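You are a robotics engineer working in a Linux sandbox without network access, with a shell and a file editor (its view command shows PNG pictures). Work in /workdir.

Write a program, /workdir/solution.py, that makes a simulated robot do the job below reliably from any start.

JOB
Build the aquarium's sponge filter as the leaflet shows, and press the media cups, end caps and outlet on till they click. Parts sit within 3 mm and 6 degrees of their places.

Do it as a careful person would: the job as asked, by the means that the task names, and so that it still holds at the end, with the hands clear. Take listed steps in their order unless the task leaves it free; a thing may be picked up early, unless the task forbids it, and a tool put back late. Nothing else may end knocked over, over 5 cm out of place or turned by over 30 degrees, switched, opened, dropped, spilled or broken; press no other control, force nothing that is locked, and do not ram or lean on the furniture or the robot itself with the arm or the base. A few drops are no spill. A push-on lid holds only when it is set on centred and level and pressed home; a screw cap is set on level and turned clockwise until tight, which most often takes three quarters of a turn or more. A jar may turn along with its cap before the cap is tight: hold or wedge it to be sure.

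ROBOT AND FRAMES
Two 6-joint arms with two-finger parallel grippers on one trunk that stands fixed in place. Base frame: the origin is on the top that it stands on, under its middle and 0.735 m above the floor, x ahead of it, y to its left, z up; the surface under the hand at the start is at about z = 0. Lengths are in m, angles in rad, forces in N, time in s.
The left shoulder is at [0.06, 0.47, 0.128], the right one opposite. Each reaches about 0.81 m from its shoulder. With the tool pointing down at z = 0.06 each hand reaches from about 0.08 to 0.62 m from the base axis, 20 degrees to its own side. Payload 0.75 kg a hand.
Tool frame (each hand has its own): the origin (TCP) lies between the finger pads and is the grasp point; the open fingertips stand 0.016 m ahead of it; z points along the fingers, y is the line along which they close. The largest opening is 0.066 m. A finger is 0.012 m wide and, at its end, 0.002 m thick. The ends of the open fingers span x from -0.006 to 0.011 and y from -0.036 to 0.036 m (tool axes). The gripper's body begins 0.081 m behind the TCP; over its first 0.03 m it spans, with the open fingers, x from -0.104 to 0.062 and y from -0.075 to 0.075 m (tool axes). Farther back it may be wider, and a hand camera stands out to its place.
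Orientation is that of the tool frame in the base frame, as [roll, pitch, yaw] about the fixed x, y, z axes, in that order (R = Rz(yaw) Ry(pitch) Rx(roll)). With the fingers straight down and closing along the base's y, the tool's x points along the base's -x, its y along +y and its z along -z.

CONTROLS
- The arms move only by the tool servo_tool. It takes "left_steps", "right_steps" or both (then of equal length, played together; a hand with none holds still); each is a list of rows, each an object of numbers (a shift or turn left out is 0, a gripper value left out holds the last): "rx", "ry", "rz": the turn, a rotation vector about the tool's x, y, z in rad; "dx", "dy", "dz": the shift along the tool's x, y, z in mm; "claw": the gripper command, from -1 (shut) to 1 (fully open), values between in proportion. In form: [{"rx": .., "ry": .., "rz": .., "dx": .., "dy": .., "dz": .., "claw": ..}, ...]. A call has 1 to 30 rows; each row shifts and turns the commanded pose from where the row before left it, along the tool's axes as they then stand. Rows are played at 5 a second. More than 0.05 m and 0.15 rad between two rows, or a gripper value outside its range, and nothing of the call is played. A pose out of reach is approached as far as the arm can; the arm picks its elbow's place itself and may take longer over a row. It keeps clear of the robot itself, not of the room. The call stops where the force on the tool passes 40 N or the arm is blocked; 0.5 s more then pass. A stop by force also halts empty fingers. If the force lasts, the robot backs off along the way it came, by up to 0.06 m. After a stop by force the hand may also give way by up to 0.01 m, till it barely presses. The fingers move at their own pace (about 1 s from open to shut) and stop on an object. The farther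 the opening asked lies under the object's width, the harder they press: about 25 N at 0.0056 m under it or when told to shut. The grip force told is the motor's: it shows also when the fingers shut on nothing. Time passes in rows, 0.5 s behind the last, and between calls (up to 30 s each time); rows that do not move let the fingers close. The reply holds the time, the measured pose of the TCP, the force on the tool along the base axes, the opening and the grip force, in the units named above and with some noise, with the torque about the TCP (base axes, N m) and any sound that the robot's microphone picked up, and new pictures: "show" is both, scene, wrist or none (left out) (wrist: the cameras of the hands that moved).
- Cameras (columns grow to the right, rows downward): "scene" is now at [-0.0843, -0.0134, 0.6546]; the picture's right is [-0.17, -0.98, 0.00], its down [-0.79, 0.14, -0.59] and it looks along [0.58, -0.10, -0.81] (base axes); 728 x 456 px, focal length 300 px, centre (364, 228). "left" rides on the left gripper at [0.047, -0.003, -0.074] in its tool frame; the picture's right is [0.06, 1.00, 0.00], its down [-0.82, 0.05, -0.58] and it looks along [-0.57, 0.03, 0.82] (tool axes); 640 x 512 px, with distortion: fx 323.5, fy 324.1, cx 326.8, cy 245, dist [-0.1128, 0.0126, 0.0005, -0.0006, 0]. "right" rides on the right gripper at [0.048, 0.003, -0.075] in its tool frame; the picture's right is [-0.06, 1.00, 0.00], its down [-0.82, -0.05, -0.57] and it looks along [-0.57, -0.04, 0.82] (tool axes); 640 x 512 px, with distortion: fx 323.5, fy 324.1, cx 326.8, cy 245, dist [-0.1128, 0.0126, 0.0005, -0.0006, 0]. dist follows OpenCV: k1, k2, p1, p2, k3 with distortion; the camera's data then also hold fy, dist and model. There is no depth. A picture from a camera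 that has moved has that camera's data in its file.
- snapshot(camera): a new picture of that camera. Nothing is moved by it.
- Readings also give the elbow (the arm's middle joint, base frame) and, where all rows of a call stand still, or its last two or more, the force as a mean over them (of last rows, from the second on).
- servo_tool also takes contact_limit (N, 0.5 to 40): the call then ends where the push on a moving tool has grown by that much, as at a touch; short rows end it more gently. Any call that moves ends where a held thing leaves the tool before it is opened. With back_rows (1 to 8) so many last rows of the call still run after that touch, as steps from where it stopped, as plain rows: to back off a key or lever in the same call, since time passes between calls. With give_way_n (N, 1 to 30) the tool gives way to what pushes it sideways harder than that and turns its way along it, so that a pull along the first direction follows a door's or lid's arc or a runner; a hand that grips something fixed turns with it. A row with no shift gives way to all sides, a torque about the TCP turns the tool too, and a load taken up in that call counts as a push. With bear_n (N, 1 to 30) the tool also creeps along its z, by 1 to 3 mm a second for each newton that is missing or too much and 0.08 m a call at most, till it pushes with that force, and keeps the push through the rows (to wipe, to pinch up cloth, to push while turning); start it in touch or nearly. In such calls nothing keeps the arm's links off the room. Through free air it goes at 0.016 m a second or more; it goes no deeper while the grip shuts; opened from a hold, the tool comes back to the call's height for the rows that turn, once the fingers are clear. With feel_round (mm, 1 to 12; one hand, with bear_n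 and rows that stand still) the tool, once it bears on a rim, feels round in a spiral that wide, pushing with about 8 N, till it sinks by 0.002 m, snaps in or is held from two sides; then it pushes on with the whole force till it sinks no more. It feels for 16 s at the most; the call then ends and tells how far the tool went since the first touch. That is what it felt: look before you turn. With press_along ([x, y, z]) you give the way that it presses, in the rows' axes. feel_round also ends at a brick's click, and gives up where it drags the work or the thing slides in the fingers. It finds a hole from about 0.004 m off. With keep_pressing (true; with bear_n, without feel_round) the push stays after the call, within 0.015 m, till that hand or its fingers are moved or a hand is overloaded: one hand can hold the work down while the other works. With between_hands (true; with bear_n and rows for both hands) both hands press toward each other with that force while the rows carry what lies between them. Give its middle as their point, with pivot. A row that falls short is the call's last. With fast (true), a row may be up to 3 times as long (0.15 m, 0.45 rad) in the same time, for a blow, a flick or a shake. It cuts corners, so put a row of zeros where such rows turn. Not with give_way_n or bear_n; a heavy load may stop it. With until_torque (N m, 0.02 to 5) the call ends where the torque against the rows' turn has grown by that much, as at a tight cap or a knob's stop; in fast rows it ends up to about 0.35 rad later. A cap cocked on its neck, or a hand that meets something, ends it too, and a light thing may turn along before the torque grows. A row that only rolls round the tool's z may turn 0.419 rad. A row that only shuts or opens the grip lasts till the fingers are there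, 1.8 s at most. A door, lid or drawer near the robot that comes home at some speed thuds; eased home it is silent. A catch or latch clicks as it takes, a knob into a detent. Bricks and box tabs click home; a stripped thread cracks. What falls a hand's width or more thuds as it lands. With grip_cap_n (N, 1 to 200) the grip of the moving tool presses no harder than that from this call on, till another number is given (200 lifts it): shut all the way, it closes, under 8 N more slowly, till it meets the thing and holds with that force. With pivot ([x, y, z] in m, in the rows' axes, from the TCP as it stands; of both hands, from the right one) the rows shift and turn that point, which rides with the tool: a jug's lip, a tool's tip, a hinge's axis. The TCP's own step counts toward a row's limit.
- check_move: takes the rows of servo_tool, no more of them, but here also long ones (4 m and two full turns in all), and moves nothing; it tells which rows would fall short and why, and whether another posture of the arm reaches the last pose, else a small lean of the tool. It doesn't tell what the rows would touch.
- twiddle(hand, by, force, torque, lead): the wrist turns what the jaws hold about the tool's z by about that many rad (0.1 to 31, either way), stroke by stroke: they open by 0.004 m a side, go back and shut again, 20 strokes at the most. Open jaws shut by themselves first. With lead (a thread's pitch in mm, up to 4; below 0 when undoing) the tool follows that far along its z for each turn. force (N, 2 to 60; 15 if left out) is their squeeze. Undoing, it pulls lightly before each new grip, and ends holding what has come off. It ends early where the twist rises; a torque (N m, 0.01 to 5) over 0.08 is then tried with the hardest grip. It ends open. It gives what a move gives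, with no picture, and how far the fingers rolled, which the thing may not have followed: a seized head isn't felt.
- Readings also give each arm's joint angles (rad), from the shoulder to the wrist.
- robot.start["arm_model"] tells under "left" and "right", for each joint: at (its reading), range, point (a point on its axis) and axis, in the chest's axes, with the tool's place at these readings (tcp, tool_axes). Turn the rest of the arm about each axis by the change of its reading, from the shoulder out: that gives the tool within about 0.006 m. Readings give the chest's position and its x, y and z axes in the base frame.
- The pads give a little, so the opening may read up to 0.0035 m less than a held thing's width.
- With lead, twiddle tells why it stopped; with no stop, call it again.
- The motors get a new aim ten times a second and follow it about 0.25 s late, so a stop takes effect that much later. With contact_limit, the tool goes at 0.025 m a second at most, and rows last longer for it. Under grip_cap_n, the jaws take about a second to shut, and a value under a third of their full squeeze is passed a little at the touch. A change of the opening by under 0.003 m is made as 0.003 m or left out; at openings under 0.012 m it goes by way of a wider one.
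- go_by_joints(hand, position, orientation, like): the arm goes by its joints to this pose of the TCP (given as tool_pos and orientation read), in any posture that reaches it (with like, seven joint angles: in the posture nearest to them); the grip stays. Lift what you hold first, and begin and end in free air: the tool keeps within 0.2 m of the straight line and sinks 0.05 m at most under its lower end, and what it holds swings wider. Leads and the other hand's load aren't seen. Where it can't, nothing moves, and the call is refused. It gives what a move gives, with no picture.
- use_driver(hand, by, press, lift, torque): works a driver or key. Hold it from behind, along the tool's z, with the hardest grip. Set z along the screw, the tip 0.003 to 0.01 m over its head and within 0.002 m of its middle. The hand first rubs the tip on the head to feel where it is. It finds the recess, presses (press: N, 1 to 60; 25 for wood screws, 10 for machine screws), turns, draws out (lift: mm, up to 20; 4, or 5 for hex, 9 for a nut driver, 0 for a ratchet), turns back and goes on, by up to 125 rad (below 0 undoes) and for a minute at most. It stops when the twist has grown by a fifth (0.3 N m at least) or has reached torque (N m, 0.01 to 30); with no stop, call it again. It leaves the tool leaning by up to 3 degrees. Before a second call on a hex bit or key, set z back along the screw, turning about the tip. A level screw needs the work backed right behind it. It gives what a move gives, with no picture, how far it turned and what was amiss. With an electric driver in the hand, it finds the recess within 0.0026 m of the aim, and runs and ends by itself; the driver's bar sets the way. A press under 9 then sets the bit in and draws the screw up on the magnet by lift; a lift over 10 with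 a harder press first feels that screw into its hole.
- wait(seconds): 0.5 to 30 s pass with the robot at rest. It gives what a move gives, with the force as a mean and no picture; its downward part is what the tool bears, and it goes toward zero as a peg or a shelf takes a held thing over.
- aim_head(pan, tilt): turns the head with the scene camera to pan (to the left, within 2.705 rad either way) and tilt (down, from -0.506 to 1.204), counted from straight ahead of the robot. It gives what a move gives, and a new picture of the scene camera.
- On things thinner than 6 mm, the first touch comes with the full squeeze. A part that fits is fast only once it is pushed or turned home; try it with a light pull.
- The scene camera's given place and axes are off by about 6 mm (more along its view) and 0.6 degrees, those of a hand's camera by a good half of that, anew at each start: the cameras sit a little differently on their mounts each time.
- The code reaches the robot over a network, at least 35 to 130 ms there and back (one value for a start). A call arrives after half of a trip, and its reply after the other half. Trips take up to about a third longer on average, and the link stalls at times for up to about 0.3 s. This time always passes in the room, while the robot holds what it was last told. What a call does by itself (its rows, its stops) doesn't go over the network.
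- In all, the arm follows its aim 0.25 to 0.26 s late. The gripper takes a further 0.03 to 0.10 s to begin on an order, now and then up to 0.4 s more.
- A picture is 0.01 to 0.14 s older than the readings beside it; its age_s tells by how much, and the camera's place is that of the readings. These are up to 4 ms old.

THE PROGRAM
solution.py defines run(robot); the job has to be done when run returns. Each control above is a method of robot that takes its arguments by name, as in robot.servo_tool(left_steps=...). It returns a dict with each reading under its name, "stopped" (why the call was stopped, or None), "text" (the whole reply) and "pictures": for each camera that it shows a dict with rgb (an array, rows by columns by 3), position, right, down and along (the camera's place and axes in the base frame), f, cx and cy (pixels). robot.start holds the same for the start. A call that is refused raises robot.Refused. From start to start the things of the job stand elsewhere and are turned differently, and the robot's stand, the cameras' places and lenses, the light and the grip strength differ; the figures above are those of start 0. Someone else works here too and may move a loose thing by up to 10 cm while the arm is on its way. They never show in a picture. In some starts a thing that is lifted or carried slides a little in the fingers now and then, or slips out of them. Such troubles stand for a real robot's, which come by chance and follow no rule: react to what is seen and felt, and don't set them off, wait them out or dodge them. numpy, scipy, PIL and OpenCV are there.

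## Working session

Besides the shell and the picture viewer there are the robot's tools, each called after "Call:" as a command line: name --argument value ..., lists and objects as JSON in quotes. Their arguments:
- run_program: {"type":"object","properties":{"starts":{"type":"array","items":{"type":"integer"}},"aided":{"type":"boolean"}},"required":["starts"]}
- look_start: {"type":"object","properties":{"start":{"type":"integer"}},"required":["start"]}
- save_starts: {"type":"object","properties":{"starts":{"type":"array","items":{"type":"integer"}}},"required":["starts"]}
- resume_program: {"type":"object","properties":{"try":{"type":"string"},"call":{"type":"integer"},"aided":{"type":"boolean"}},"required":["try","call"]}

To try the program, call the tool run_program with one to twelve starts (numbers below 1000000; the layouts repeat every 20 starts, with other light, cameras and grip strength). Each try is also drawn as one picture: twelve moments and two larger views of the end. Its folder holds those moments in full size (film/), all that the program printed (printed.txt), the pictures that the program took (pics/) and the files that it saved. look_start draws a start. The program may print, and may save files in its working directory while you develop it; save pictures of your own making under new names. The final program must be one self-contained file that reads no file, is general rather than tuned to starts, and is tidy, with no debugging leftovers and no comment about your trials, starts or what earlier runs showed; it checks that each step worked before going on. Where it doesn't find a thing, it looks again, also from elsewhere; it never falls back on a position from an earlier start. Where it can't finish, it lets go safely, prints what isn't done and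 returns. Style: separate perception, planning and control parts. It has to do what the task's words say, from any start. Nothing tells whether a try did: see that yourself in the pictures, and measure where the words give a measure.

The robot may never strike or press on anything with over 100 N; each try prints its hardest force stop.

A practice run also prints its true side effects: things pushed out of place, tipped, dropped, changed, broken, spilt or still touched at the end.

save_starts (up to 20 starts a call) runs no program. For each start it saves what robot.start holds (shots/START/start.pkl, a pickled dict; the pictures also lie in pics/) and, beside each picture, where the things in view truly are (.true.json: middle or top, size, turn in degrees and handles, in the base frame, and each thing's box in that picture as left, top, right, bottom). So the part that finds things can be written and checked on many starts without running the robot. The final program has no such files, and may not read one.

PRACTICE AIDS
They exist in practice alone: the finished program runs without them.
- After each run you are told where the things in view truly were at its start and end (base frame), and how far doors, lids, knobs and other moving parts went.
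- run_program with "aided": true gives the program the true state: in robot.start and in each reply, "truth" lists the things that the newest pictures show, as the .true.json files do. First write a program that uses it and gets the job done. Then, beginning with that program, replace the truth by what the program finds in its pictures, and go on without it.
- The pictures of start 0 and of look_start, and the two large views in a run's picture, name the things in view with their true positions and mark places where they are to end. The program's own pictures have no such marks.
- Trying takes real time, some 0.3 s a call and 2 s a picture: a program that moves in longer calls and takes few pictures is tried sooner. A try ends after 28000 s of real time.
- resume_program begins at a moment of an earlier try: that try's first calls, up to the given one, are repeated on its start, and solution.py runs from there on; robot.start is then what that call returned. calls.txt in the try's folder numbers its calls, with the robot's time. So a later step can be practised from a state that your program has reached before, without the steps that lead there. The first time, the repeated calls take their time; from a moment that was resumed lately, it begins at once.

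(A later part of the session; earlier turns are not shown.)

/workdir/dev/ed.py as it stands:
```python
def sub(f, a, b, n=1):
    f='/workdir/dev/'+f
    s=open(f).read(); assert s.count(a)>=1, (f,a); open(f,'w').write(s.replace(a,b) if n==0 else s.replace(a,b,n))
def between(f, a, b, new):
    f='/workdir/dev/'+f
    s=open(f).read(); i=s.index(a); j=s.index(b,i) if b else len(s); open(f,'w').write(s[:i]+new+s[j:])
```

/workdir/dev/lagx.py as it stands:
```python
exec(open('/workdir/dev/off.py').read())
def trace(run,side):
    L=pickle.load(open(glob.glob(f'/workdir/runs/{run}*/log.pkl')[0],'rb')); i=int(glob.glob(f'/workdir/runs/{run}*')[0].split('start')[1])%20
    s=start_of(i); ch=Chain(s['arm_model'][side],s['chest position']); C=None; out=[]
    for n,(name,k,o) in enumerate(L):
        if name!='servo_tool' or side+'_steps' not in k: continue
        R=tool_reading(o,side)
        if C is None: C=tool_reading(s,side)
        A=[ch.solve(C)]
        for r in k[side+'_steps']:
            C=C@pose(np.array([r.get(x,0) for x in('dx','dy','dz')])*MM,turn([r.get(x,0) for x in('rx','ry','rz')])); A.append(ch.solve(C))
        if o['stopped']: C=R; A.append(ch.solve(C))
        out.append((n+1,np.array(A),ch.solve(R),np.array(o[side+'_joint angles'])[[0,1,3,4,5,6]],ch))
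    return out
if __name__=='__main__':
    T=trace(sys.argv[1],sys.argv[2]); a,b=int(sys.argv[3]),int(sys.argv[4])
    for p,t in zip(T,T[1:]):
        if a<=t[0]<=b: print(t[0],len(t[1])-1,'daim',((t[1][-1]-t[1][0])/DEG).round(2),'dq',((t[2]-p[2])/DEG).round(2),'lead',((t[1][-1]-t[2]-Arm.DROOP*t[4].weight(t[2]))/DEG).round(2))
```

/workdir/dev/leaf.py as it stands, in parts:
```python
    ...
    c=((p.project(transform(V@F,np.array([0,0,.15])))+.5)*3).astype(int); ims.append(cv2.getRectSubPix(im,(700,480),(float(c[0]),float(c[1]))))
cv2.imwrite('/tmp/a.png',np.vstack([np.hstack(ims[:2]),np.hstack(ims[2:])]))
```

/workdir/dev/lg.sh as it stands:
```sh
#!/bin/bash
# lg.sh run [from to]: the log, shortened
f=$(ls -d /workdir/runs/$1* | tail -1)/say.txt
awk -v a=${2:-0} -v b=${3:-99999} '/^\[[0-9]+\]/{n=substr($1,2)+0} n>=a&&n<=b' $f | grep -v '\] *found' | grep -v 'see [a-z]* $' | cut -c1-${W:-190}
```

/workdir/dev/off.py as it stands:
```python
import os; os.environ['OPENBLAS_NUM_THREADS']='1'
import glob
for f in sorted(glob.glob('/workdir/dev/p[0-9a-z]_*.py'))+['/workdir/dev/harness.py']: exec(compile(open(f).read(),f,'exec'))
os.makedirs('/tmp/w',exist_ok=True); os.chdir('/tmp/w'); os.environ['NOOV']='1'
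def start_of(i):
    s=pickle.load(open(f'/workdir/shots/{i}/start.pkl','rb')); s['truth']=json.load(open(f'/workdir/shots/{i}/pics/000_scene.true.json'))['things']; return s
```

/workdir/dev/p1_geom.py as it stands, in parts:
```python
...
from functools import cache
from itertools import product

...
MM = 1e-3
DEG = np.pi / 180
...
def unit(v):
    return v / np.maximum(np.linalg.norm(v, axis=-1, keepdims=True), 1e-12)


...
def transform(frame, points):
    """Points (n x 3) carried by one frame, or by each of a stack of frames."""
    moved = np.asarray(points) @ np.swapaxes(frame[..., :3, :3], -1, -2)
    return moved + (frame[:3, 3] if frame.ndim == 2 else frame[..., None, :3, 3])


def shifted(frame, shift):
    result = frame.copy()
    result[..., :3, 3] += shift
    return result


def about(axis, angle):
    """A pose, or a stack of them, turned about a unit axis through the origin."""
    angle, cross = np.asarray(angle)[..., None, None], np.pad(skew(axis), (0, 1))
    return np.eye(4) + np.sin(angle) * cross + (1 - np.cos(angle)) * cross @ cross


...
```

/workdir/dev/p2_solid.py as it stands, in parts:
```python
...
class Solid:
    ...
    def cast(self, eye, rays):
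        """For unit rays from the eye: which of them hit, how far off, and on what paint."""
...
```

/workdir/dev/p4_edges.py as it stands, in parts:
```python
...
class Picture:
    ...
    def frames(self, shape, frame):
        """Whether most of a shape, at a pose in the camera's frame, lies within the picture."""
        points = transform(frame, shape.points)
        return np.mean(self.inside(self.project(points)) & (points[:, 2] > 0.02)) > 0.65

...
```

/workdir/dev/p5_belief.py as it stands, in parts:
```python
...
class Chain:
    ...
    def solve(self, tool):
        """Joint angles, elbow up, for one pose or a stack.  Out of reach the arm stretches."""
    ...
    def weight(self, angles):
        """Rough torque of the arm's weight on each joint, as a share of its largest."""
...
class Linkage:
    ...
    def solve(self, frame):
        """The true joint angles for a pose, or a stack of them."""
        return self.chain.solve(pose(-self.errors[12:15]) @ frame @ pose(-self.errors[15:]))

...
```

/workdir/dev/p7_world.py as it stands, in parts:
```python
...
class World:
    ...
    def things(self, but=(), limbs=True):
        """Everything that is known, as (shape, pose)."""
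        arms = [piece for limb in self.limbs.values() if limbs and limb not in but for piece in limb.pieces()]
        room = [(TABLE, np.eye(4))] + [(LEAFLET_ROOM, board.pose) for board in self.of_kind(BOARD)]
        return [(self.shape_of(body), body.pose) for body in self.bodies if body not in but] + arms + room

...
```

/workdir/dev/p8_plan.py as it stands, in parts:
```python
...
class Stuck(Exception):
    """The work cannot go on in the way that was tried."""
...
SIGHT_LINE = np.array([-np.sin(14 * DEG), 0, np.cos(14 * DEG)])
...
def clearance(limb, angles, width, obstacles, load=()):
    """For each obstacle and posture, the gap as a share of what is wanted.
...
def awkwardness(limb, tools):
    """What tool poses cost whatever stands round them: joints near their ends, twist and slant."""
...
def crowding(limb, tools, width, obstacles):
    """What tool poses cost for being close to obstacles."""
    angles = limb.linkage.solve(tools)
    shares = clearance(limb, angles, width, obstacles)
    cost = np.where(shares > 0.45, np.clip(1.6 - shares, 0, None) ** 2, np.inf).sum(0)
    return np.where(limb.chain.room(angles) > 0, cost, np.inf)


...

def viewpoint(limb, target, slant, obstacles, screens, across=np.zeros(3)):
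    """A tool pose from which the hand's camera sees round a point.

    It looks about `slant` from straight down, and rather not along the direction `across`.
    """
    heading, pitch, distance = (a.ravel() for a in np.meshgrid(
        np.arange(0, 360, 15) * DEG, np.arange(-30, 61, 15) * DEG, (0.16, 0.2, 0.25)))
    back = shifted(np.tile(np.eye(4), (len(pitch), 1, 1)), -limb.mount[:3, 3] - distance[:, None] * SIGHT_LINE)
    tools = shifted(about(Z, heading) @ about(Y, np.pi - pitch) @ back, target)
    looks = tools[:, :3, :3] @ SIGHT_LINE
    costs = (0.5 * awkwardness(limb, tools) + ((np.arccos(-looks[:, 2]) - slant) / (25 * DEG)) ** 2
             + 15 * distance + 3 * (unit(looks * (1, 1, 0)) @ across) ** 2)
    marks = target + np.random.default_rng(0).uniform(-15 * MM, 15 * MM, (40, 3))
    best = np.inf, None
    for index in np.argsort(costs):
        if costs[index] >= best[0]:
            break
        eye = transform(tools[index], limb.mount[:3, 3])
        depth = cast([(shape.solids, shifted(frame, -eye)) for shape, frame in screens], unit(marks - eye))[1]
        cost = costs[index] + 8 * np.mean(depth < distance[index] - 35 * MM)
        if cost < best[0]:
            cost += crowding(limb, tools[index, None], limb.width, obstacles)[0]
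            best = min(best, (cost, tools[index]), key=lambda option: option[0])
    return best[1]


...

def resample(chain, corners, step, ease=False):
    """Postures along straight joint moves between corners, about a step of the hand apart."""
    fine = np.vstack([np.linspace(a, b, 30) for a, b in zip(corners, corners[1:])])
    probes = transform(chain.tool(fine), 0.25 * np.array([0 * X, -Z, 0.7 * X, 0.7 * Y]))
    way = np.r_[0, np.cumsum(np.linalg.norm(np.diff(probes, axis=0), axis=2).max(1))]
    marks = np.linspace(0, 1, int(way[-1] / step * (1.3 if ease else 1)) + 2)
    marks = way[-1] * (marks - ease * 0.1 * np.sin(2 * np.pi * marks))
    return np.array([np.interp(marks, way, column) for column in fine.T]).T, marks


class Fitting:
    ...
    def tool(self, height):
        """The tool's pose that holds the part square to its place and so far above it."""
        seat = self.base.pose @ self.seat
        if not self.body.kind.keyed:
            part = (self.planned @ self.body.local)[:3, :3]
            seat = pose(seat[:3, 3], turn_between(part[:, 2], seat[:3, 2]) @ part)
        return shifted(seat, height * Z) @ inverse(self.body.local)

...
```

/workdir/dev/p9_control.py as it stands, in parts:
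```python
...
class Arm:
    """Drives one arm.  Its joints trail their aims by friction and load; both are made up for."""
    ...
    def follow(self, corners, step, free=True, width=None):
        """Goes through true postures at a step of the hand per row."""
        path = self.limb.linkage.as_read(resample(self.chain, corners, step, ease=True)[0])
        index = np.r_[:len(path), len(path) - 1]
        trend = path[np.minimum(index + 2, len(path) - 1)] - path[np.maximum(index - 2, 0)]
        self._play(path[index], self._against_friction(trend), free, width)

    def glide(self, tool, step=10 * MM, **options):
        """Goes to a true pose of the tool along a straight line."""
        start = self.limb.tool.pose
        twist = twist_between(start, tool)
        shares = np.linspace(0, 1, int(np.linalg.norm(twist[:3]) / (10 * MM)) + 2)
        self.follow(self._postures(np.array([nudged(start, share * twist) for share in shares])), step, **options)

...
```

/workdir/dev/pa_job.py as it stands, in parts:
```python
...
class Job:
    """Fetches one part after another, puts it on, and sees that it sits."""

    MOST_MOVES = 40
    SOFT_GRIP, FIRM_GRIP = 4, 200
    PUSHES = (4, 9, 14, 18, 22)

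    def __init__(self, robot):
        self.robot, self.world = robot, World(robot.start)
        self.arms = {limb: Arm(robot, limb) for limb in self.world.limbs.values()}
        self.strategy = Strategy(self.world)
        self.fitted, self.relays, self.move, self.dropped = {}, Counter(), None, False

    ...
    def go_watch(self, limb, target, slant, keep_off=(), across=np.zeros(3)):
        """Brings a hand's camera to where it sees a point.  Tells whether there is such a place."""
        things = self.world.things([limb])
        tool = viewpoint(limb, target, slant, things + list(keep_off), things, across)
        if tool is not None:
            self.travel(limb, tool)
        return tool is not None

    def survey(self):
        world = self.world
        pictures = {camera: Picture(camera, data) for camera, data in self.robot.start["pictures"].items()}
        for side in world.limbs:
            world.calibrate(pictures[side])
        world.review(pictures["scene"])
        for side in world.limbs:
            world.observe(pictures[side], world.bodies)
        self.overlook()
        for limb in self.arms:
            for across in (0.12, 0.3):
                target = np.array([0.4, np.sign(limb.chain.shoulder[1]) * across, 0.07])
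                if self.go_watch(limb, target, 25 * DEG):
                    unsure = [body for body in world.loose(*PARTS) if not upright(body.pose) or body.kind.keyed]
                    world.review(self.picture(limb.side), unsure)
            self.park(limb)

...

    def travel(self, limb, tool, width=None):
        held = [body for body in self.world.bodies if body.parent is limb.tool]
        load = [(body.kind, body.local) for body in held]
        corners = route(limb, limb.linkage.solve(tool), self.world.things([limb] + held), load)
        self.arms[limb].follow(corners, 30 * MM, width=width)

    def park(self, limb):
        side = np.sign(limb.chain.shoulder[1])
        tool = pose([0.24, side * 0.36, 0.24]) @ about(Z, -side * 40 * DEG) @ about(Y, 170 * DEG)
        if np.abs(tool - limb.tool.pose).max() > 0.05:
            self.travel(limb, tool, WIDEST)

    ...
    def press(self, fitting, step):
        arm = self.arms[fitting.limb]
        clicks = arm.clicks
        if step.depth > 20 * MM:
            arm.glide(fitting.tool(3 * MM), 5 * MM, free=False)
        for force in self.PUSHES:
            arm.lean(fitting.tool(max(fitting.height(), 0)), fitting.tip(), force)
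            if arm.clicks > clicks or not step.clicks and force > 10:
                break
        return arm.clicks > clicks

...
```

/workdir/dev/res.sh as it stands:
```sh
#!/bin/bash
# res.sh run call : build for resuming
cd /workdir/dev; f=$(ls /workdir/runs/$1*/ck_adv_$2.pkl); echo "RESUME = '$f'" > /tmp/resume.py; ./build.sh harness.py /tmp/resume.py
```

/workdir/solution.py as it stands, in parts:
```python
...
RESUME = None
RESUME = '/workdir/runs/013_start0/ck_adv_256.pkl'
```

```bash
cd /workdir; dev/lg.sh 015 | head -120
```

```text
[256] ADVANCE 5 t 0 cpu 1
[261]   see left !foot:0.94/84/7.7
[261] TAKE spon left cost 0.2 slants 30 30 w 51  sponge [346, 266, 39] t0; sponge [386, -336, 39] t0
[270]    jaws 0 -> 0.0483 7.2
[271]    jaws 0 -> 0.0456 4.6
[272]    jaws 0 -> 0.0448 1.9
[274]   see left spon:0.95/347/0.9
[274]   in hand [ 1.3  0.8 -2.2 -0.7  0.2 -0.5] sponge [345, 265, 69] t0; sponge [386, -336, 39] t0
[278]   see left tube:0.96/89/3.5 cup:0.88/36/0.9 spon:0.91/345/0.3 stra:0.88/42/0.6
[279]   see right spon:0.77/202/1.9 tube:0.97/190/2.5 cup:1.00/55/2.2 stra:0.97/153/1.6 stra:1.00/93/2.0
[279]    sight True [ 1.   2.3 92.1 -0.4 -0.5  0. ] sd [0.39 0.31 0.33 0.17 0.21 0.29] sponge [336, 57, 204] t1; sponge [386, -336, 39] t0; foot [336, -9, 26] t0
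[280]      glide  [ 1.8  0.8 80.7 -0.2  0.1  0. ] F [0.7, -0.9, 5.0] w 0.0448
[281]      glide  [ 1.1  1.4 79.7  0.  -0.1  0. ] F [-2.7, 3.7, -2.9] w 0.0446
[282]      glide  [ 1.6 -0.6 84.2 -0.3  0.1  0. ] F [-3.4, 4.8, -4.0] w 0.0446
[283]      glide  [ 2.  -1.2 84.  -0.4  0.3  0. ] F [1.7, -0.6, 4.1] w 0.0446
[284]      glide  [-0.2  0.8 79.4  0.2 -0.1  0. ] F [3.1, -5.2, 2.9] w 0.0448
[285]   see left spon:0.92/346/0.6 tube:0.94/103/3.3 cup:0.84/29/0.3 stra:0.63/22/0.6
[286]   see right spon:0.82/197/2.5 tube:0.95/188/1.6 stra:0.93/115/1.4 cup:1.00/54/1.1 stra:1.00/93/1.6
[286]    sight True [-0.5  1.9 78.7  0.1 -0.3  0. ] sd [0.34 0.28 0.3  0.17 0.2  0.26] sponge [335, 57, 191] t0; sponge [386, -336, 39] t0; foot [336, -9, 26] t0
[287]      glide  [-0.4 -0.3 72.5  0.2 -0.2  0. ] F [1.4, -1.9, 6.2] w 0.0446
[288]      glide  [-0.5 -0.5 73.6  0.2 -0.   0. ] F [5.3, -6.8, -1.2] w 0.0446
[289]      glide  [-0.4 -0.5 73.9  0.2 -0.   0. ] F [4.9, -6.8, -1.3] w 0.0446
[290]      glide  [ 1.5  0.9 74.2 -0.1 -0.1  0. ] F [6.9, -8.1, -0.4] w 0.0446
[291]      glide  [ 0.8  0.1 74.6 -0.1  0.1  0. ] F [4.6, -4.2, -0.6] w 0.0446
[292]      glide  [-0.1  0.2 65.4  0.   0.2  0. ] F [-0.7, 0.0, 3.8] w 0.0435
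[293]      glide  [-1.1  1.5  1.9  0.1 -0.1  0. ] F [0.9, -1.3, 4.4] w 0.0505
[294]      lean 4 [-1.4  5.5 -6.   0.  -1.5  0. ] F [1.6, -1.5, 4.7] w 0.0505
[295]      lean 9 [ -2.9   8.  -11.4   0.1  -2.2   0. ] F [2.3, -3.8, 9.0] w 0.0505
[296]      lean 14 [ -4.9  17.  -23.6   0.4  -4.8   0. ] F [1.8, -2.9, 8.2] w 0.0502
[297]      lean 0 [ -4.6  17.1 -23.6   0.3  -4.8   0. ] F [1.5, -1.9, -2.0] w 0.0505
[298]    jaws 64 -> 0.0645 0.1
[300]   see left spon:0.78/300/5.5 stra:0.85/73/5.4 tube:0.85/107/0.9
[301]   see right spon:0.93/147/1.2 tube:0.94/190/2.8 stra:0.87/30/0.9 stra:1.00/94/1.5
[301]    sight True [-0.9  1.7  3.3 -3.   9.2  0. ] sd [0.45 0.33 0.4  0.29 0.38 0.67] sponge [333, 62, 114] t10; sponge [386, -336, 39] t0; foot [336, -9, 26] t0
[301] ADVANCE 6 t 741.2 cpu 11
[307]   see right spon:0.96/307/5.7
[307] TAKE spon right cost 0.2 slants 30 30 w 51  sponge [333, 62, 114] t10; sponge [386, -336, 39] t0
[314]    jaws 0 -> 0.0483 5.1
[315]    jaws 0 -> 0.0448 2.8
[316]    jaws 0 -> 0.0443 2.3
[318]   see right spon:0.92/351/1.0
[318]   in hand [-0.6 -0.4 -1.2 -0.3 -0.4  1.2] sponge [335, 55, 113] t0; sponge [385, -336, 67] t0
[322]   see right tube:0.93/92/4.0 cup:0.58/12/0.7 spon:0.88/348/0.6 !spon:0.83/69/8.3
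[323]   see left spon:0.81/142/2.6 spon:0.74/184/1.8 tube:0.89/185/2.8 cup:0.97/62/1.4 stra:0.98/142/1.3 !stra:0.08/39/2.8
[323]    sight True [-0.4  0.9 91.4  0.1  0.1  0. ] sd [0.42 0.34 0.36 0.18 0.22 0.28] sponge [335, 55, 113] t0; sponge [336, -73, 203] t0; foot [336, -9, 26] t0
[324]      glide  [ 1.1 -0.2 81.5  0.2  0.1  0. ] F [0.9, 1.0, 4.0] w 0.0443
[325]   see right spon:0.88/352/1.2 tube:0.94/111/3.5 cup:0.67/14/0.5 spon:0.88/65/4.4
[326]   see left spon:0.80/139/2.2 spon:0.73/183/2.1 tube:0.90/184/2.4 stra:0.98/123/0.8 cup:1.00/60/0.8 !stra:0.07/41/2.7
[326]    sight True [ 0.8  0.8 81.3  0.1  0.2  0. ] sd [0.37 0.31 0.32 0.18 0.21 0.25] sponge [335, 55, 113] t0; sponge [338, -73, 193] t0; foot [336, -9, 26] t0
[327]      glide  [ 1.  -1.3 73.4 -0.   0.3  0. ] F [8.3, 7.6, 2.8] w 0.0443
[328]      glide  [-0.4  1.  76.  -0.  -0.1  0. ] F [-4.2, -3.5, -5.6] w 0.0443
[329]      glide  [-0.6  0.7 74.7 -0.  -0.1  0. ] F [5.3, 5.6, 4.0] w 0.0443
[330]      glide  [ 0.9 -0.8 74.5  0.   0.2  0. ] F [2.4, 0.9, -1.2] w 0.0443
[331]      glide  [ 0.6 -0.6 74.7  0.1  0.1  0. ] F [-0.4, -0.7, -3.6] w 0.0443
[332]      glide  [-0.4  1.2 64.2  0.1 -0.4  0. ] F [1.6, 2.1, 4.4] w 0.0432
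[333]      glide  [-0.5  0.4  0.3  0.3 -0.   0. ] F [0.8, 2.3, 4.1] w 0.0505
[334]      lean 4 [-1.4 -2.4 -8.1  0.2  1.   0. ] F [1.6, 2.3, 4.0] w 0.0505
[335]      lean 9 [ -3.6  -8.9 -16.9   0.4   2.9   0. ] F [1.4, 2.8, 6.2] w 0.0478
[336]      lean 14 [ -4.7 -16.8 -26.    0.2   4.8   0. ] F [-2.2, -1.8, 3.4] w 0.0475
[337]      lean 0 [ -4.3 -15.5 -25.5   0.2   4.5   0. ] F [3.0, 4.2, 2.5] w 0.0491
[338]    jaws 64 -> 0.0643 0.0
[340]   see right spon:0.85/291/2.5 tube:0.86/53/1.7 stra:0.92/62/1.6
[341]   see left spon:0.86/154/2.2 spon:0.80/135/2.1 tube:0.90/185/2.1 stra:0.95/26/0.5 !cup:0.00/10/0.0 !stra:0.12/41/3.0
[341]    sight True [-0.3  0.8  0.5  0.1  0.   0. ] sd [0.29 0.24 0.38 0.21 0.28 0.59] sponge [335, 55, 113] t0; sponge [336, -72, 113] t0; foot [336, -9, 26] t0
[341] ADVANCE 7 t 823.2 cpu 22
[346] TAKE cap left cost 1.0 slants 20 20 w 27  cap [440, 271, 18] t0; cap [293, -323, 18] t0
[353]    jaws 0 -> 0.027 25.3
[354]    jaws 0 -> 0.027 24.4
[356]   see left cap:1.00/104/0.6
[356]   in hand [ 1.  -0.1 -2.1  0.4 -1.3 -0. ] cap [439, 272, 44] t1; cap [293, -323, 18] t0
[360]   see left spon:0.86/198/3.1 spon:0.94/97/3.8 cup:0.86/15/1.1 tube:0.80/230/2.4 stra:0.91/41/0.4 cap:0.98/101/0.9
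[361]   see right spon:0.80/168/2.2 cup:0.96/60/3.6 tube:0.94/152/1.2 stra:0.95/21/4.6 spon:1.00/65/2.8 cap:1.00/37/2.7
[361]    sight True [-4.4  1.3 32.8 -0.8  0.1  0. ] sd [0.36 0.39 0.32 0.95 0.79 1.31] cap [331, 57, 184] t1; cap [293, -323, 18] t0; foot [336, -9, 26] t0
[362]      glide  [-2.4  0.4 22.5 -0.3  0.3  0. ] F [-0.1, -1.0, 4.6] w 0.027
[363]      glide  [-0.5  1.8 17.1  0.4 -0.4  0. ] F [-6.9, 9.9, -4.2] w 0.027
[364]      glide  [ 1.6 -1.2 22.1 -0.1  0.5  0. ] F [-1.7, 3.6, -5.5] w 0.027
[365]      glide  [ 0.7 -0.  20.6 -0.1  0.   0. ] F [5.7, -8.0, 0.7] w 0.027
[366]   see left spon:0.86/160/3.8 spon:0.98/129/2.7 tube:0.75/263/1.9 cup:0.88/19/1.0 stra:0.94/46/0.3 cap:0.92/102/1.2
[367]   see right spon:0.76/160/0.8 tube:0.94/149/1.3 cup:0.98/47/1.9 cap:0.99/36/1.5 stra:0.97/10/0.3 spon:1.00/57/0.8
[367]    sight True [-0.5  0.3 20.   1.  -0.2  0. ] sd [0.3  0.34 0.29 0.81 0.36 1.13] cap [335, 56, 171] t0; cap [293, -323, 18] t0; foot [336, -9, 26] t0
[368]      glide  [ 0.7 -1.  14.6  0.  -0.   0. ] F [6.3, -10.4, 2.5] w 0.027
[369]      glide  [-0.3  0.3 10.6  0.2 -0.3  0. ] F [6.9, -11.6, 2.8] w 0.027
[370]      glide  [ 0.3  0.7 13.4 -0.1 -0.1  0. ] F [1.4, -3.4, -3.8] w 0.027
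[371]      glide  [ 0.5  0.4 13.9 -0.2 -0.1  0. ] F [0.2, 0.8, -3.7] w 0.027
[372]      glide  [-0.5 -0.4  4.  -0.1  0.2  0. ] F [1.1, -2.9, 5.0] w 0.027
[373]      lean 4 [-1.2  0.1  2.6  0.4  0.4  0. ] F [-1.2, 2.8, 5.8] w 0.027
[374]      lean 9 [-2.1 -0.2  2.1  1.1  0.9  0. ] F [4.0, -5.8, 17.3] w 0.027
[375]    << servo_tool None ['heard: snap']
[375]      lean 14 [-2.8  0.5  1.   1.9  1.   0. ] F [2.6, -0.7, 18.9] w 0.027
[376]      lean 0 [-1.   1.2  1.8  1.8  1.   0. ] F [3.0, -2.7, 1.7] w 0.027
[377]    jaws 41 -> 0.041 0.1
[379]   see left spon:0.89/175/1.9 spon:0.97/151/2.1 tube:0.91/187/2.2 cup:0.73/14/1.1 stra:0.97/37/0.2 cap:1.00/87/1.8
[380]   see right spon:0.88/138/1.0 tube:0.95/145/1.5 cup:0.96/33/1.1 cap:1.00/46/1.9 spon:1.00/57/1.5
[380]    sight True [-0.1 -0.5  0.6 -0.7 -1.1  0. ] sd [0.25 0.26 0.31 0.79 0.68 1.32] cap [335, 55, 152] t0; cap [293, -323, 18] t0; foot [336, -9, 26] t0
[380] ADVANCE 8 t 897.4 cpu 31
[386]   see right outl:0.73/143/4.4
[386] TAKE cap right cost 0.8 slants 10 10 w 27  cap [335, 55, 152] t0; cap [293, -323, 18] t0
[388]   see right outl:0.71/132/4.8
[393]   see right !outl:0.48/65/2.4
[395]    jaws 0 -> 0.027 24.9
[396]    jaws 0 -> 0.027 25.2
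[398]   see right cap:0.92/118/1.6
[398]   in hand [-1.   0.  -2.6 -0.1  3.2  0.1] cap [335, 55, 152] t0; cap [293, -322, 49] t0
[399] RECOVER no free way for the left arm cap [335, 55, 152] t0; cap [327, -71, 186] t3
[400]      glide  [-10.4   4.   67.9  -0.   -0.4   0. ] F [-10.6, -17.2, -9.3] w 0.027
[403]      glide  [-2.8 -1.3  6.8  0.1 -0.2  0. ] F [-2.3, -1.3, 3.4] w 0.027
[404]      glide  [-3.  -2.3  4.9  0.3  0.2  0. ] F [-7.7, -3.5, -1.2] w 0.027
[405]      glide  [-0.2 -1.   5.5 -0.   0.1  0. ] F [-7.1, -2.7, 0.6] w 0.027
[406]      glide  [ 1.5 -0.8 -0.8 -0.6 -0.   0. ] F [0.9, -1.0, 10.0] w 0.027
[407]      lean 0 [ 1.7 -1.  -0.8 -0.6 -0.   0. ] F [-1.0, -0.2, -1.6] w 0.027
[408]    jaws 41 -> 0.0408 0.1
[409] ADVANCE 8 t 959.2 cpu 36
[413]   see right !foot:0.00/17/0.0
[413] TAKE cap right cost 0.8 slants 10 10 w 27  cap [335, 55, 152] t0; cap [345, -315, 18] t0
[421]    jaws 0 -> 0.0267 25.3
[422]    jaws 0 -> 0.0267 24.7
[424]   see right cap:0.96/115/0.9
[424]   in hand [ 0.3 -0.  -0.3  0.   1.5  0.1] cap [335, 55, 152] t0; cap [346, -315, 48] t0
[425] RECOVER no free way for the left arm cap [335, 55, 152] t0; cap [327, -73, 185] t1
[426]      glide  [-11.5   0.7  65.8  -0.2  -0.2   0. ] F [-9.4, -16.2, -9.6] w 0.0267
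```

```bash
cd /workdir/dev && python3 - <<'EOF'
from ed import *
between('p8_plan.py','def viewpoint(','def resample','''def viewpoints(limb, target, slant, obstacles, screens, across):
    """Tool poses, the best first, from which the hand's camera sees round a point.

    It looks about `slant` from straight down, and rather not along the direction `across`.
    """
    heading, pitch, distance = (a.ravel() for a in np.meshgrid(
        np.arange(0, 360, 15) * DEG, np.arange(-30, 61, 15) * DEG, (0.16, 0.2, 0.25)))
    back = shifted(np.tile(np.eye(4), (len(pitch), 1, 1)), -limb.mount[:3, 3] - distance[:, None] * SIGHT_LINE)
    tools = shifted(about(Z, heading) @ about(Y, np.pi - pitch) @ back, target)
    looks = tools[:, :3, :3] @ SIGHT_LINE
    costs = (0.5 * awkwardness(limb, tools) + ((np.arccos(-looks[:, 2]) - slant) / (25 * DEG)) ** 2
             + 15 * distance + 3 * (unit(looks * (1, 1, 0)) @ across) ** 2)
    marks = target + np.random.default_rng(0).uniform(-15 * MM, 15 * MM, (40, 3))
    judged = np.zeros(len(tools), bool)
    while costs.min() < np.inf:
        index = costs.argmin()
        if judged[index]:
            costs[index] = np.inf
            yield tools[index]
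        else:
            eye = transform(tools[index], limb.mount[:3, 3])
            depth = cast([(shape.solids, shifted(frame, -eye)) for shape, frame in screens], unit(marks - eye))[1]
            costs[index] += 8 * np.mean(depth < distance[index] - 35 * MM)
            costs[index] += crowding(limb, tools[index, None], limb.width, obstacles)[0]
            judged[index] = True


def route(limb, goal, obstacles, load=()):
    """Postures that lead to the goal posture, rising and drawing back as far as needed to clear everything."""
    linkage, chain = limb.linkage, limb.chain
    ends = np.array([linkage.angles, goal])
    tools, best = linkage.frames(ends)[2], (0.0, None)
    for retreat, height in product((0, 0.06, 0.12), np.r_[0, np.arange(0.12, 0.42, 0.04)]):
        vias = shifted(tools, -retreat * tools[:, :3, 2])
        vias[:, 2, 3] = np.maximum(vias[:, 2, 3], height)
        vias = vias[np.abs(vias - tools).max((1, 2)) > 0]
        corners = np.array([ends[0], *np.clip(linkage.solve(vias), chain.LOW, chain.HIGH), ends[1]])
        path, way = resample(chain, corners, 12 * MM)
        shares = clearance(limb, path, limb.width, obstacles, load).min(0)
        needed = np.minimum(np.minimum(0.9 * shares[0] + way / 0.03, 0.9 * shares[-1] + (way[-1] - way) / 0.03), 4)
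        merit = (shares - needed).min()
        if merit >= 0:
            return corners
        if shares.min() > best[0]:
            best = shares.min(), corners
    return best[1] if best[0] > 0.4 else None


''')
between('pa_job.py','        tool = viewpoint(','    def survey','''        for tool in islice(viewpoints(limb, target, slant, things + list(keep_off), things, across), 6):
            if (corners := self.way_to(limb, tool)) is not None:
                self.arms[limb].follow(corners, self.STRIDE)
                return True
        return False

''')
between('pa_job.py','    def travel(','    def park','''    def way_to(self, limb, tool):
        held = [body for body in self.world.bodies if body.parent is limb.tool]
        load = [(body.kind, body.local) for body in held]
        return route(limb, limb.linkage.solve(tool), self.world.things([limb] + held), load)

    def travel(self, limb, tool, width=None):
        corners = self.way_to(limb, tool)
        if corners is None:
            raise Stuck("there is no free way for the %s arm" % limb.side)
        self.arms[limb].follow(corners, self.STRIDE, width=width)

''')
sub('pa_job.py','    SOFT_GRIP,','    STRIDE = 30 * MM\n    SOFT_GRIP,')
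sub('p1_geom.py','import product','import islice, product')
sub('pa_job.py','''        if step.depth > 20 * MM:
            arm.glide(fitting.tool(3 * MM), 5 * MM, free=False)
''','''        if step.kind.soft:
            arm.glide(fitting.tool(3 * MM), 5 * MM, free=False)
            return False
''')
sub('pa_job.py','not step.clicks and force > 10','not step.clicks and force > 5')
EOF
./res.sh 015 380
```

```text
2006 ../solution.py
```

Call:
resume_program --try "015_start0" --call 124 --aided true

```text
start 0: the program ran to its end; ended at 641 s after 134 calls; force stops 0; side effects: none; picture: runs/016_start0/film.png
truly, at the start (base frame, m): strainer middle [0.288, 0.119, 0.052], turned -114.0 degrees; filter sponge middle [0.346, 0.266, 0.039], turned -109.0 degrees; strainer middle [0.416, -0.15, 0.052], turned 152.0 degrees; filter sponge middle [0.386, -0.336, 0.039], turned 97.0 degrees; lift tube middle [0.469, 0.055, 0.089], turned -90.0 degrees; media cup middle [0.486, 0.121, 0.032], turned 167.0 degrees; end cap middle [0.44, 0.271, 0.018], turned 98.0 degrees; media cup middle [0.301, -0.163, 0.032], turned -56.0 degrees; end cap middle [0.293, -0.323, 0.018], turned -134.0 degrees; outlet middle [0.476, -0.123, 0.021], turned 94.0 degrees; weighted filter foot middle [0.34, -0.015, 0.026], turned -90.0 degrees; work board middle [0.362, -0.015, 0.012], turned -90.0 degrees; leaflet middle [0.643, -0.093, 0.133], turned -89.0 degrees
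truly, at the end (base frame, m): strainer middle [0.288, 0.119, 0.052], turned -114.0 degrees; filter sponge middle [0.346, 0.266, 0.039], turned -109.0 degrees; strainer middle [0.442, -0.116, 0.021], turned 138.0 degrees; filter sponge middle [0.37, -0.344, 0.034], turned 151.0 degrees; lift tube middle [0.337, -0.013, 0.113], turned -58.0 degrees; media cup middle [0.337, -0.077, 0.056], turned 140.0 degrees; end cap middle [0.44, 0.271, 0.018], turned 98.0 degrees; media cup middle [0.336, 0.051, 0.056], turned -55.0 degrees; end cap middle [0.327, -0.074, 0.088], turned -47.0 degrees; outlet middle [0.33, -0.013, 0.199], turned -87.0 degrees; weighted filter foot middle [0.336, -0.013, 0.026], turned -90.0 degrees; work board middle [0.362, -0.015, 0.012], turned -90.0 degrees
the outlet is not where it was
the outlet is not where it was
```

```bash
cd /workdir; head -3 runs/015_start0/calls.txt | cut -c1-200; wc -l runs/015_start0/calls.txt; dev/lg.sh 016 | head -100
```

```text
1 12.9 s servo_tool
2 16.9 s servo_tool
3 17.0 s snapshot
462 runs/015_start0/calls.txt
[380] ADVANCE 8 t 0 cpu 1
[384]   see scene foot:1.00/76/5.4 !spon:0.05/38/0.1 tube:0.95/59/6.0 !spon:0.03/47/0.0 !outl:0.00/29/0.0 !cap:0.06/21/0.1
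[387]   see left !spon:0.05/197/1.1 !spon:0.21/87/8.0 cup:0.90/59/4.3 !stra:0.00/26/0.1 !outl:0.25/137/7.2 !cap:0.04/88/1.0
[387] TAKE outl left cost 0.5 slants 20 19 w 39 relay outlet [476, -123, 21] t90
[390]   see left !outl:0.03/138/0.7 cup:1.00/40/4.4
[390] RECOVER the outlet is not where it was outlet [476, -123, 21] t90
[391]    jaws 53 -> 0.0529 0.1
[392] ADVANCE 8 t 366.8 cpu 12
[395]   see scene !spon:0.04/37/0.0 !spon:0.03/46/0.0 !cap:0.05/21/0.1
[397]   see left !spon:0.05/203/3.5 !tube:0.49/154/2.3 !spon:0.27/85/3.2 !stra:0.01/28/0.0 !outl:0.09/140/2.0 !cap:0.04/76/1.0
[397] TAKE outl left cost 0.4 slants 20 19 w 39 relay outlet [476, -123, 21] t90
[400]   see left !outl:0.03/138/1.0
[400] RECOVER the outlet is not where it was outlet [476, -123, 21] t90
[401]    jaws 53 -> 0.0529 0.0
[402] ADVANCE 8 t 403.0 cpu 23
[405]   see scene !spon:0.04/38/0.0 !spon:0.03/46/0.0 !cap:0.04/21/0.1
[407]   see left !spon:0.06/198/2.8 !spon:0.26/87/6.1 !stra:0.00/26/0.0 !outl:0.11/136/2.1 !cap:0.05/70/0.5
[412]   see right outl:0.68/145/5.8
[412] TAKE outl right cost 1.5 slants 14 10 w 35 relay outlet [476, -123, 21] t90
[414]   see right outl:0.59/169/4.1 bloc:0.74/81/4.5
[415]   see right foot:0.84/95/4.2
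[423]    jaws 0 -> 0.0332 25.2
[424]    jaws 0 -> 0.0332 24.3
[426]   see right outl:0.77/196/1.6
[426]   in hand [ 0.6  0.2  1.   2.1 -0.4  0.3] outlet [478, -123, 52] t90
[428]   see right foot:0.78/135/5.4 !cup:0.42/32/1.3 !spon:0.00/69/0.0 !spon:0.00/20/0.0 !stra:0.00/21/0.0
[429]      glide  [ 2.4 -6.   0.6 -0.   0.2 -0.1] F [1.6, 1.2, 5.2] w 0.0332
[430]      glide  [-0.  -1.4  1.3  0.2  0.2  0.2] F [-3.0, -4.2, 17.1] w 0.0332
[431]      lean 0 [-0.7 -1.7  1.4  0.4  0.2  0.4] F [0.4, 0.6, -2.1] w 0.0332
[432]    jaws 48 -> 0.0483 0.0
[433] ADVANCE 8 t 485.6 cpu 51
[435]   see scene !spon:0.03/37/0.0 !spon:0.09/46/0.2 !cap:0.04/21/0.1
[437]   see right bloc:0.72/118/4.8
[437] TAKE cap right cost 0.9 slants 10 9 w 27  cap [440, 271, 18] t0; cap [293, -323, 18] t0
[445]    jaws 0 -> 0.027 24.6
[446]    jaws 0 -> 0.027 24.8
[448]   see right cap:0.91/118/0.7
[448]   in hand [ 0.5  0.1  0.7 -0.4  1.2 -0.1] cap [440, 271, 18] t0; cap [294, -324, 49] t0
[452]   see right !spon:0.00/119/0.4 !spon:0.02/117/1.6 !tube:0.26/143/3.5 cup:0.87/28/1.0 !cap:0.34/117/1.8 !cap:0.17/53/2.3
[453]   see left !spon:0.05/140/1.3 !spon:0.06/149/1.1 tube:0.89/199/2.0 !stra:0.08/31/1.2 !cap:0.10/88/2.7 cap:1.00/53/0.5
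[453]    sight True [-2.7  1.9 33.2 -0.4 -0.5  0. ] sd [0.7  0.46 0.54 0.62 1.   2.  ] cap [440, 271, 18] t0; cap [333, -75, 184] t1; foot [336, -13, 26] t0
[454]      glide  [-0.5  0.9 20.3 -0.1 -0.1  0. ] F [-1.5, -2.8, 0.6] w 0.027
[455]   see right !spon:0.00/121/0.3 !spon:0.04/129/1.4 !tube:0.38/182/4.1 cup:0.92/27/1.0 !cap:0.37/115/2.2 !cap:0.25/53/3.3
[456]   see left !spon:0.04/137/0.6 !spon:0.04/147/0.5 tube:0.89/205/0.7 !stra:0.11/31/1.1 !cap:0.09/89/2.2 cap:0.91/54/1.1
[456]    sight True [-0.2  0.9 19.8  0.4 -0.1  0. ] sd [0.66 0.4  0.46 0.63 0.92 2.06] cap [440, 271, 18] t0; cap [336, -76, 170] t1; foot [336, -13, 26] t0
[457]      glide  [-0.6  1.6 12.   0.3  0.   0. ] F [12.0, 19.1, 5.2] w 0.027
[458]      glide  [-0.  -2.1 15.1 -0.2  0.4  0. ] F [10.9, 18.6, 5.0] w 0.027
[459]      glide  [-0.3  0.7 17.2 -0.2 -0.3  0. ] F [-5.3, -7.9, -1.8] w 0.027
[460]      glide  [-0.5 -1.5 14.3  0.   0.3  0. ] F [2.0, 3.6, 4.9] w 0.027
[461]      glide  [ 0.  -0.4 14.  -0.1  0.2  0. ] F [-7.9, -14.0, -5.2] w 0.027
[462]      glide  [-0.6  0.1 -1.5  0.3  0.2  0. ] F [10.9, 16.8, 4.7] w 0.027
[463]      lean 4 [-1.3  0.6 -1.6  0.3  0.   0. ] F [0.1, -0.2, 1.7] w 0.027
[464]      lean 9 [-4.2  1.3 -7.9  1.1 -0.1  0. ] F [3.3, 6.3, 4.1] w 0.027
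[465]      lean 14 [ -6.5   1.8 -12.3   1.9   0.1   0. ] F [3.0, 4.7, 5.3] w 0.027
[466]      lean 18 [ -8.2   2.8 -16.3   2.5   0.1   0. ] F [-0.2, -1.8, 1.9] w 0.027
[467]      lean 22 [ -9.7   4.4 -22.9   3.4   0.4   0. ] F [-3.7, -6.2, 0.4] w 0.027
[468]      lean 0 [-10.5   3.7 -22.7   3.6   0.6   0. ] F [1.3, 1.0, 0.6] w 0.027
[469]    jaws 41 -> 0.041 0.1
[471]   see right !spon:0.00/190/0.5 !spon:0.04/119/3.5 !tube:0.44/189/3.3 cup:0.84/26/0.8 !cap:0.13/68/2.2 !cap:0.07/127/1.4
[472]   see left !spon:0.03/144/0.5 !spon:0.04/137/0.3 tube:0.91/200/1.2 !cap:0.08/61/2.0 !cap:0.16/44/2.2
[472]    sight False [ 0.  0.  0. -0.  0.  0.] sd [0.4 0.4 4.  1.5 1.5 1.5] cap [440, 271, 18] t0; cap [327, -74, 88] t0; foot [336, -13, 26] t0
[472] ADVANCE 9 t 550.3 cpu 61
[476]   see scene !spon:0.03/37/0.1 !spon:0.05/37/0.1 !cap:0.03/21/0.1
[478]   see right !spon:0.00/154/0.0 !spon:0.00/24/0.0 !cap:0.00/56/0.0 !cap:0.00/49/0.0
[478] TAKE outl right cost 3.5 slants 39 50 w 39  outlet [255, -216, 21] t90
[489]    jaws 0 -> 0.0383 24.8
[490]    jaws 0 -> 0.0383 24.9
[492]   see right outl:0.86/208/1.2
[492]   in hand [ 1.3 -0.2  0.2 -0.9  0.9 -1.2] outlet [254, -218, 48] t90
[496]   see right !spon:0.14/64/0.3 outl:0.73/202/2.0 tube:0.71/83/2.7 !cap:0.13/61/0.7
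[497]   see left !spon:0.03/91/1.6 !spon:0.01/73/0.5 tube:0.88/146/2.0 outl:0.86/109/2.5 !cap:0.08/51/2.4 !cap:0.27/34/1.7
[497]    sight True [-3.3  3.4 33.6 -0.5  3.   0.3] sd [0.5  0.43 0.44 0.31 0.21 0.33] outlet [327, -10, 231] t3; foot [336, -13, 26] t0
[498]      glide  [-1.2  1.  22.5 -0.   0.1  0.3] F [5.4, 5.4, -0.5] w 0.0383
[499]      glide  [-0.  -0.6 20.7  0.1 -0.   0. ] F [8.1, 8.2, 2.3] w 0.0383
[500]   see right outl:0.70/208/0.6 !spon:0.00/85/0.0 !tube:0.18/102/0.8 !cap:0.01/32/0.1
[501]   see left !spon:0.03/98/0.4 !spon:0.00/78/0.1 tube:0.95/133/2.3 outl:0.97/108/1.8 !cap:0.08/50/2.6 !cap:0.25/35/1.8
[501]    sight True [ 0.3 -0.2 20.6  0.2 -0.3  0. ] sd [0.54 0.41 0.44 0.29 0.2  0.32] outlet [332, -14, 217] t0; foot [336, -13, 26] t0
[502]      glide  [ 0.2 -1.  14.8 -0.1 -0.  -0.1] F [1.9, 2.0, 4.7] w 0.0383
[503]      glide  [-0.5 -0.4 15.5  0.1  0.1 -0.2] F [-7.4, -8.4, -3.8] w 0.0383
[504]      glide  [-0.6  0.6  4.6  0.1 -0.2 -0.1] F [1.9, 1.1, 4.6] w 0.0383
[505]      lean 4 [-0.9 -1.2  3.  -1.2  0.7  0.6] F [1.6, 1.0, 9.9] w 0.0381
[506]    << servo_tool None ['heard: snap']
[506]      lean 9 [-0.7 -3.5  2.3 -2.4  1.6  1.2] F [0.1, 2.0, 16.7] w 0.0381
[507]      lean 0 [-2.6 -2.9  2.6 -2.2  1.6  1.3] F [-1.7, -0.9, -3.2] w 0.0381
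[508]    jaws 53 -> 0.0521 0.1
[510]   see right !spon:0.00/29/0.0 !tube:0.00/14/0.0 outl:0.84/199/1.5
[511]   see left !spon:0.03/100/0.6 !spon:0.00/83/0.1 tube:1.00/108/1.0 outl:0.82/143/2.5 !cap:0.12/52/2.9 !cap:0.25/34/2.1
[511]    sight True [-0.3  0.2  1.7  0.6  0.2  1.9] sd [0.37 0.32 0.49 0.36 0.21 0.68] outlet [330, -13, 199] t0; foot [336, -13, 26] t0
[514]   see scene !spon:0.06/37/0.2 !spon:0.05/37/0.1 !cap:0.04/21/0.1
```

```bash
cd /workdir && cat > dev/crop.py <<'EOF'
#!/usr/bin/env python3
# crop.py run cols size name:cx,cy,half ...   crops of overlays (coordinates in overlay px)
import sys,cv2,glob,numpy as np
run=sorted(glob.glob('/workdir/runs/'+sys.argv[1]+'*'))[-1]; cols=int(sys.argv[2]); S=int(sys.argv[3]); ims=[]
for a in sys.argv[4:]:
    n,c=a.split(':'); x,y,h=map(int,c.split(','))
    im=cv2.imread(sorted(glob.glob(f'{run}/ov_{n.zfill(3)}*.jpg'))[0]); im=cv2.copyMakeBorder(im,h,h,h,h,0)
    im=cv2.resize(im[y:y+2*h,x:x+2*h],(S,S),interpolation=cv2.INTER_CUBIC); cv2.putText(im,n,(5,22),0,0.7,(0,255,255),2); ims.append(im)
while len(ims)%cols: ims.append(np.zeros_like(ims[0]))
cv2.imwrite('/tmp/a.png',np.vstack([np.hstack(ims[i:i+cols]) for i in range(0,len(ims),cols)]))
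EOF
python3 dev/crop.py 016 3 480 415:470,450,130 426:470,450,130 500:470,450,150 501:480,440,130 510:470,450,130 511:480,440,130
```

```text
(no output)
```

View /tmp/a.png

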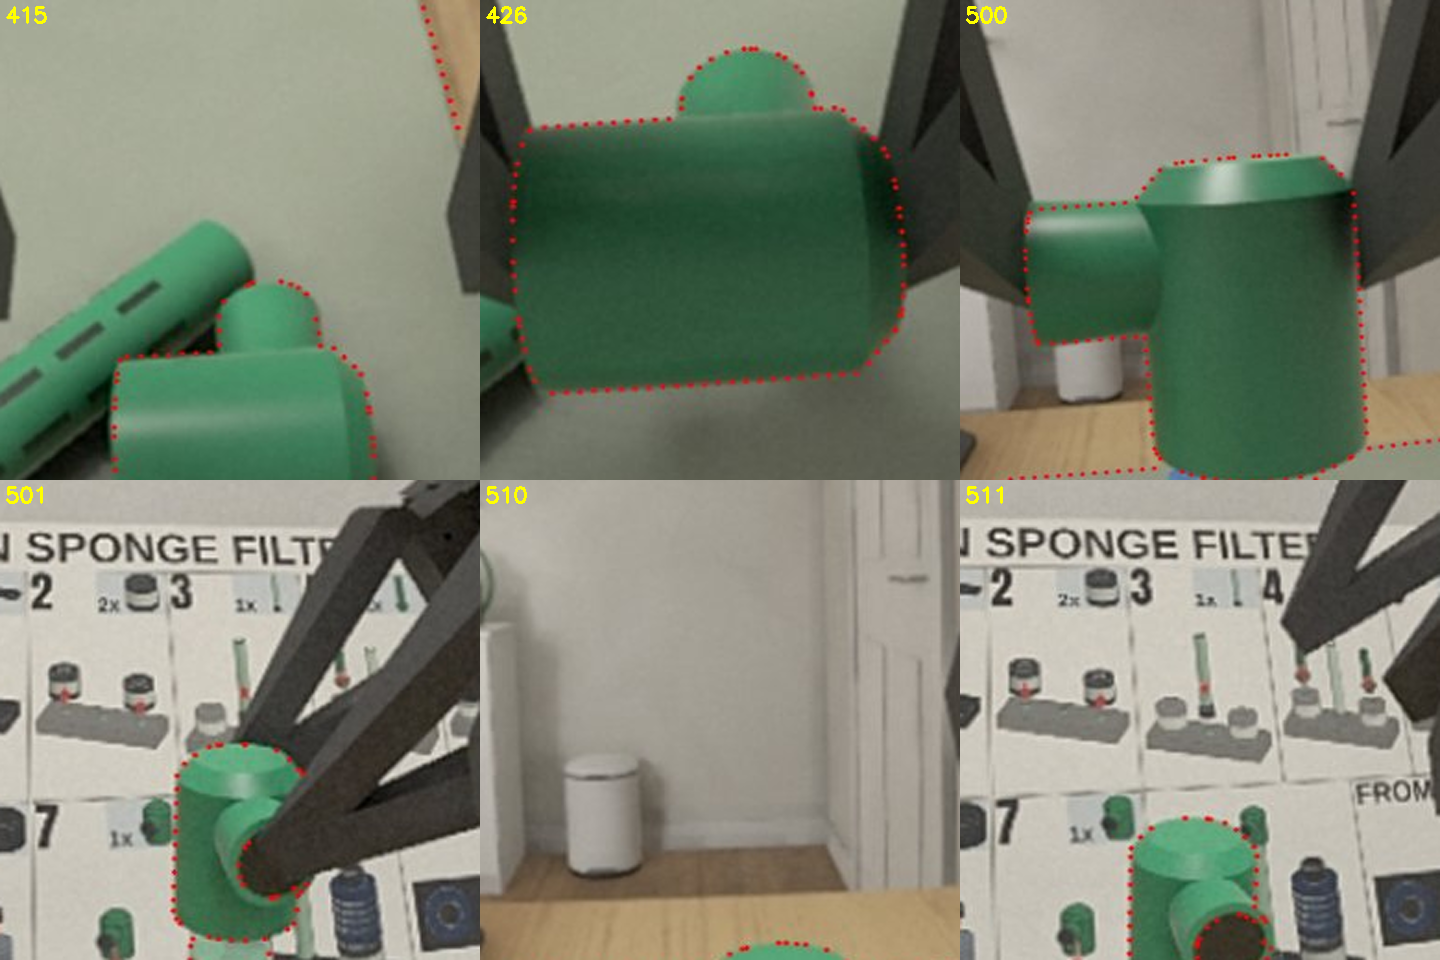

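```bash
cd /workdir && cat > /tmp/id.py <<'EOF'
exec(open('/workdir/dev/lagx.py').read().split("if __name__")[0])
import matplotlib; matplotlib.use('Agg'); import matplotlib.pyplot as plt
fig,ax=plt.subplots(4,6,figsize=(19,12))
r=0
for run in ('013_start0','013_start3'):
  for side in ('left','right'):
    T=trace(run,side)[:140]
    dq=np.array([t[2]-p[2] for p,t in zip(T,T[1:])])/DEG
    lead=np.array([t[1][-1]-t[2]-Arm.DROOP*t[4].weight(t[2]) for t in T[1:]])/DEG
    n=np.array([len(t[1]) for t in T[1:]])
    for j in range(6):
        ax[r,j].scatter(np.sign(dq[:,j])*np.log1p(np.abs(dq[:,j])/0.1),lead[:,j],c=np.arange(len(dq)),s=12,cmap='jet'); ax[r,j].set_ylim(-2,2); ax[r,j].grid()
    r+=1
plt.tight_layout(); plt.savefig('/tmp/a.png',dpi=80)
EOF
python3 /tmp/id.py
```

```text
Traceback (most recent call last):
  File "/tmp/id.py", line 2, in <module>
    import matplotlib; matplotlib.use('Agg'); import matplotlib.pyplot as plt
    ^^^^^^^^^^^^^^^^^
ModuleNotFoundError: No module named 'matplotlib'
```

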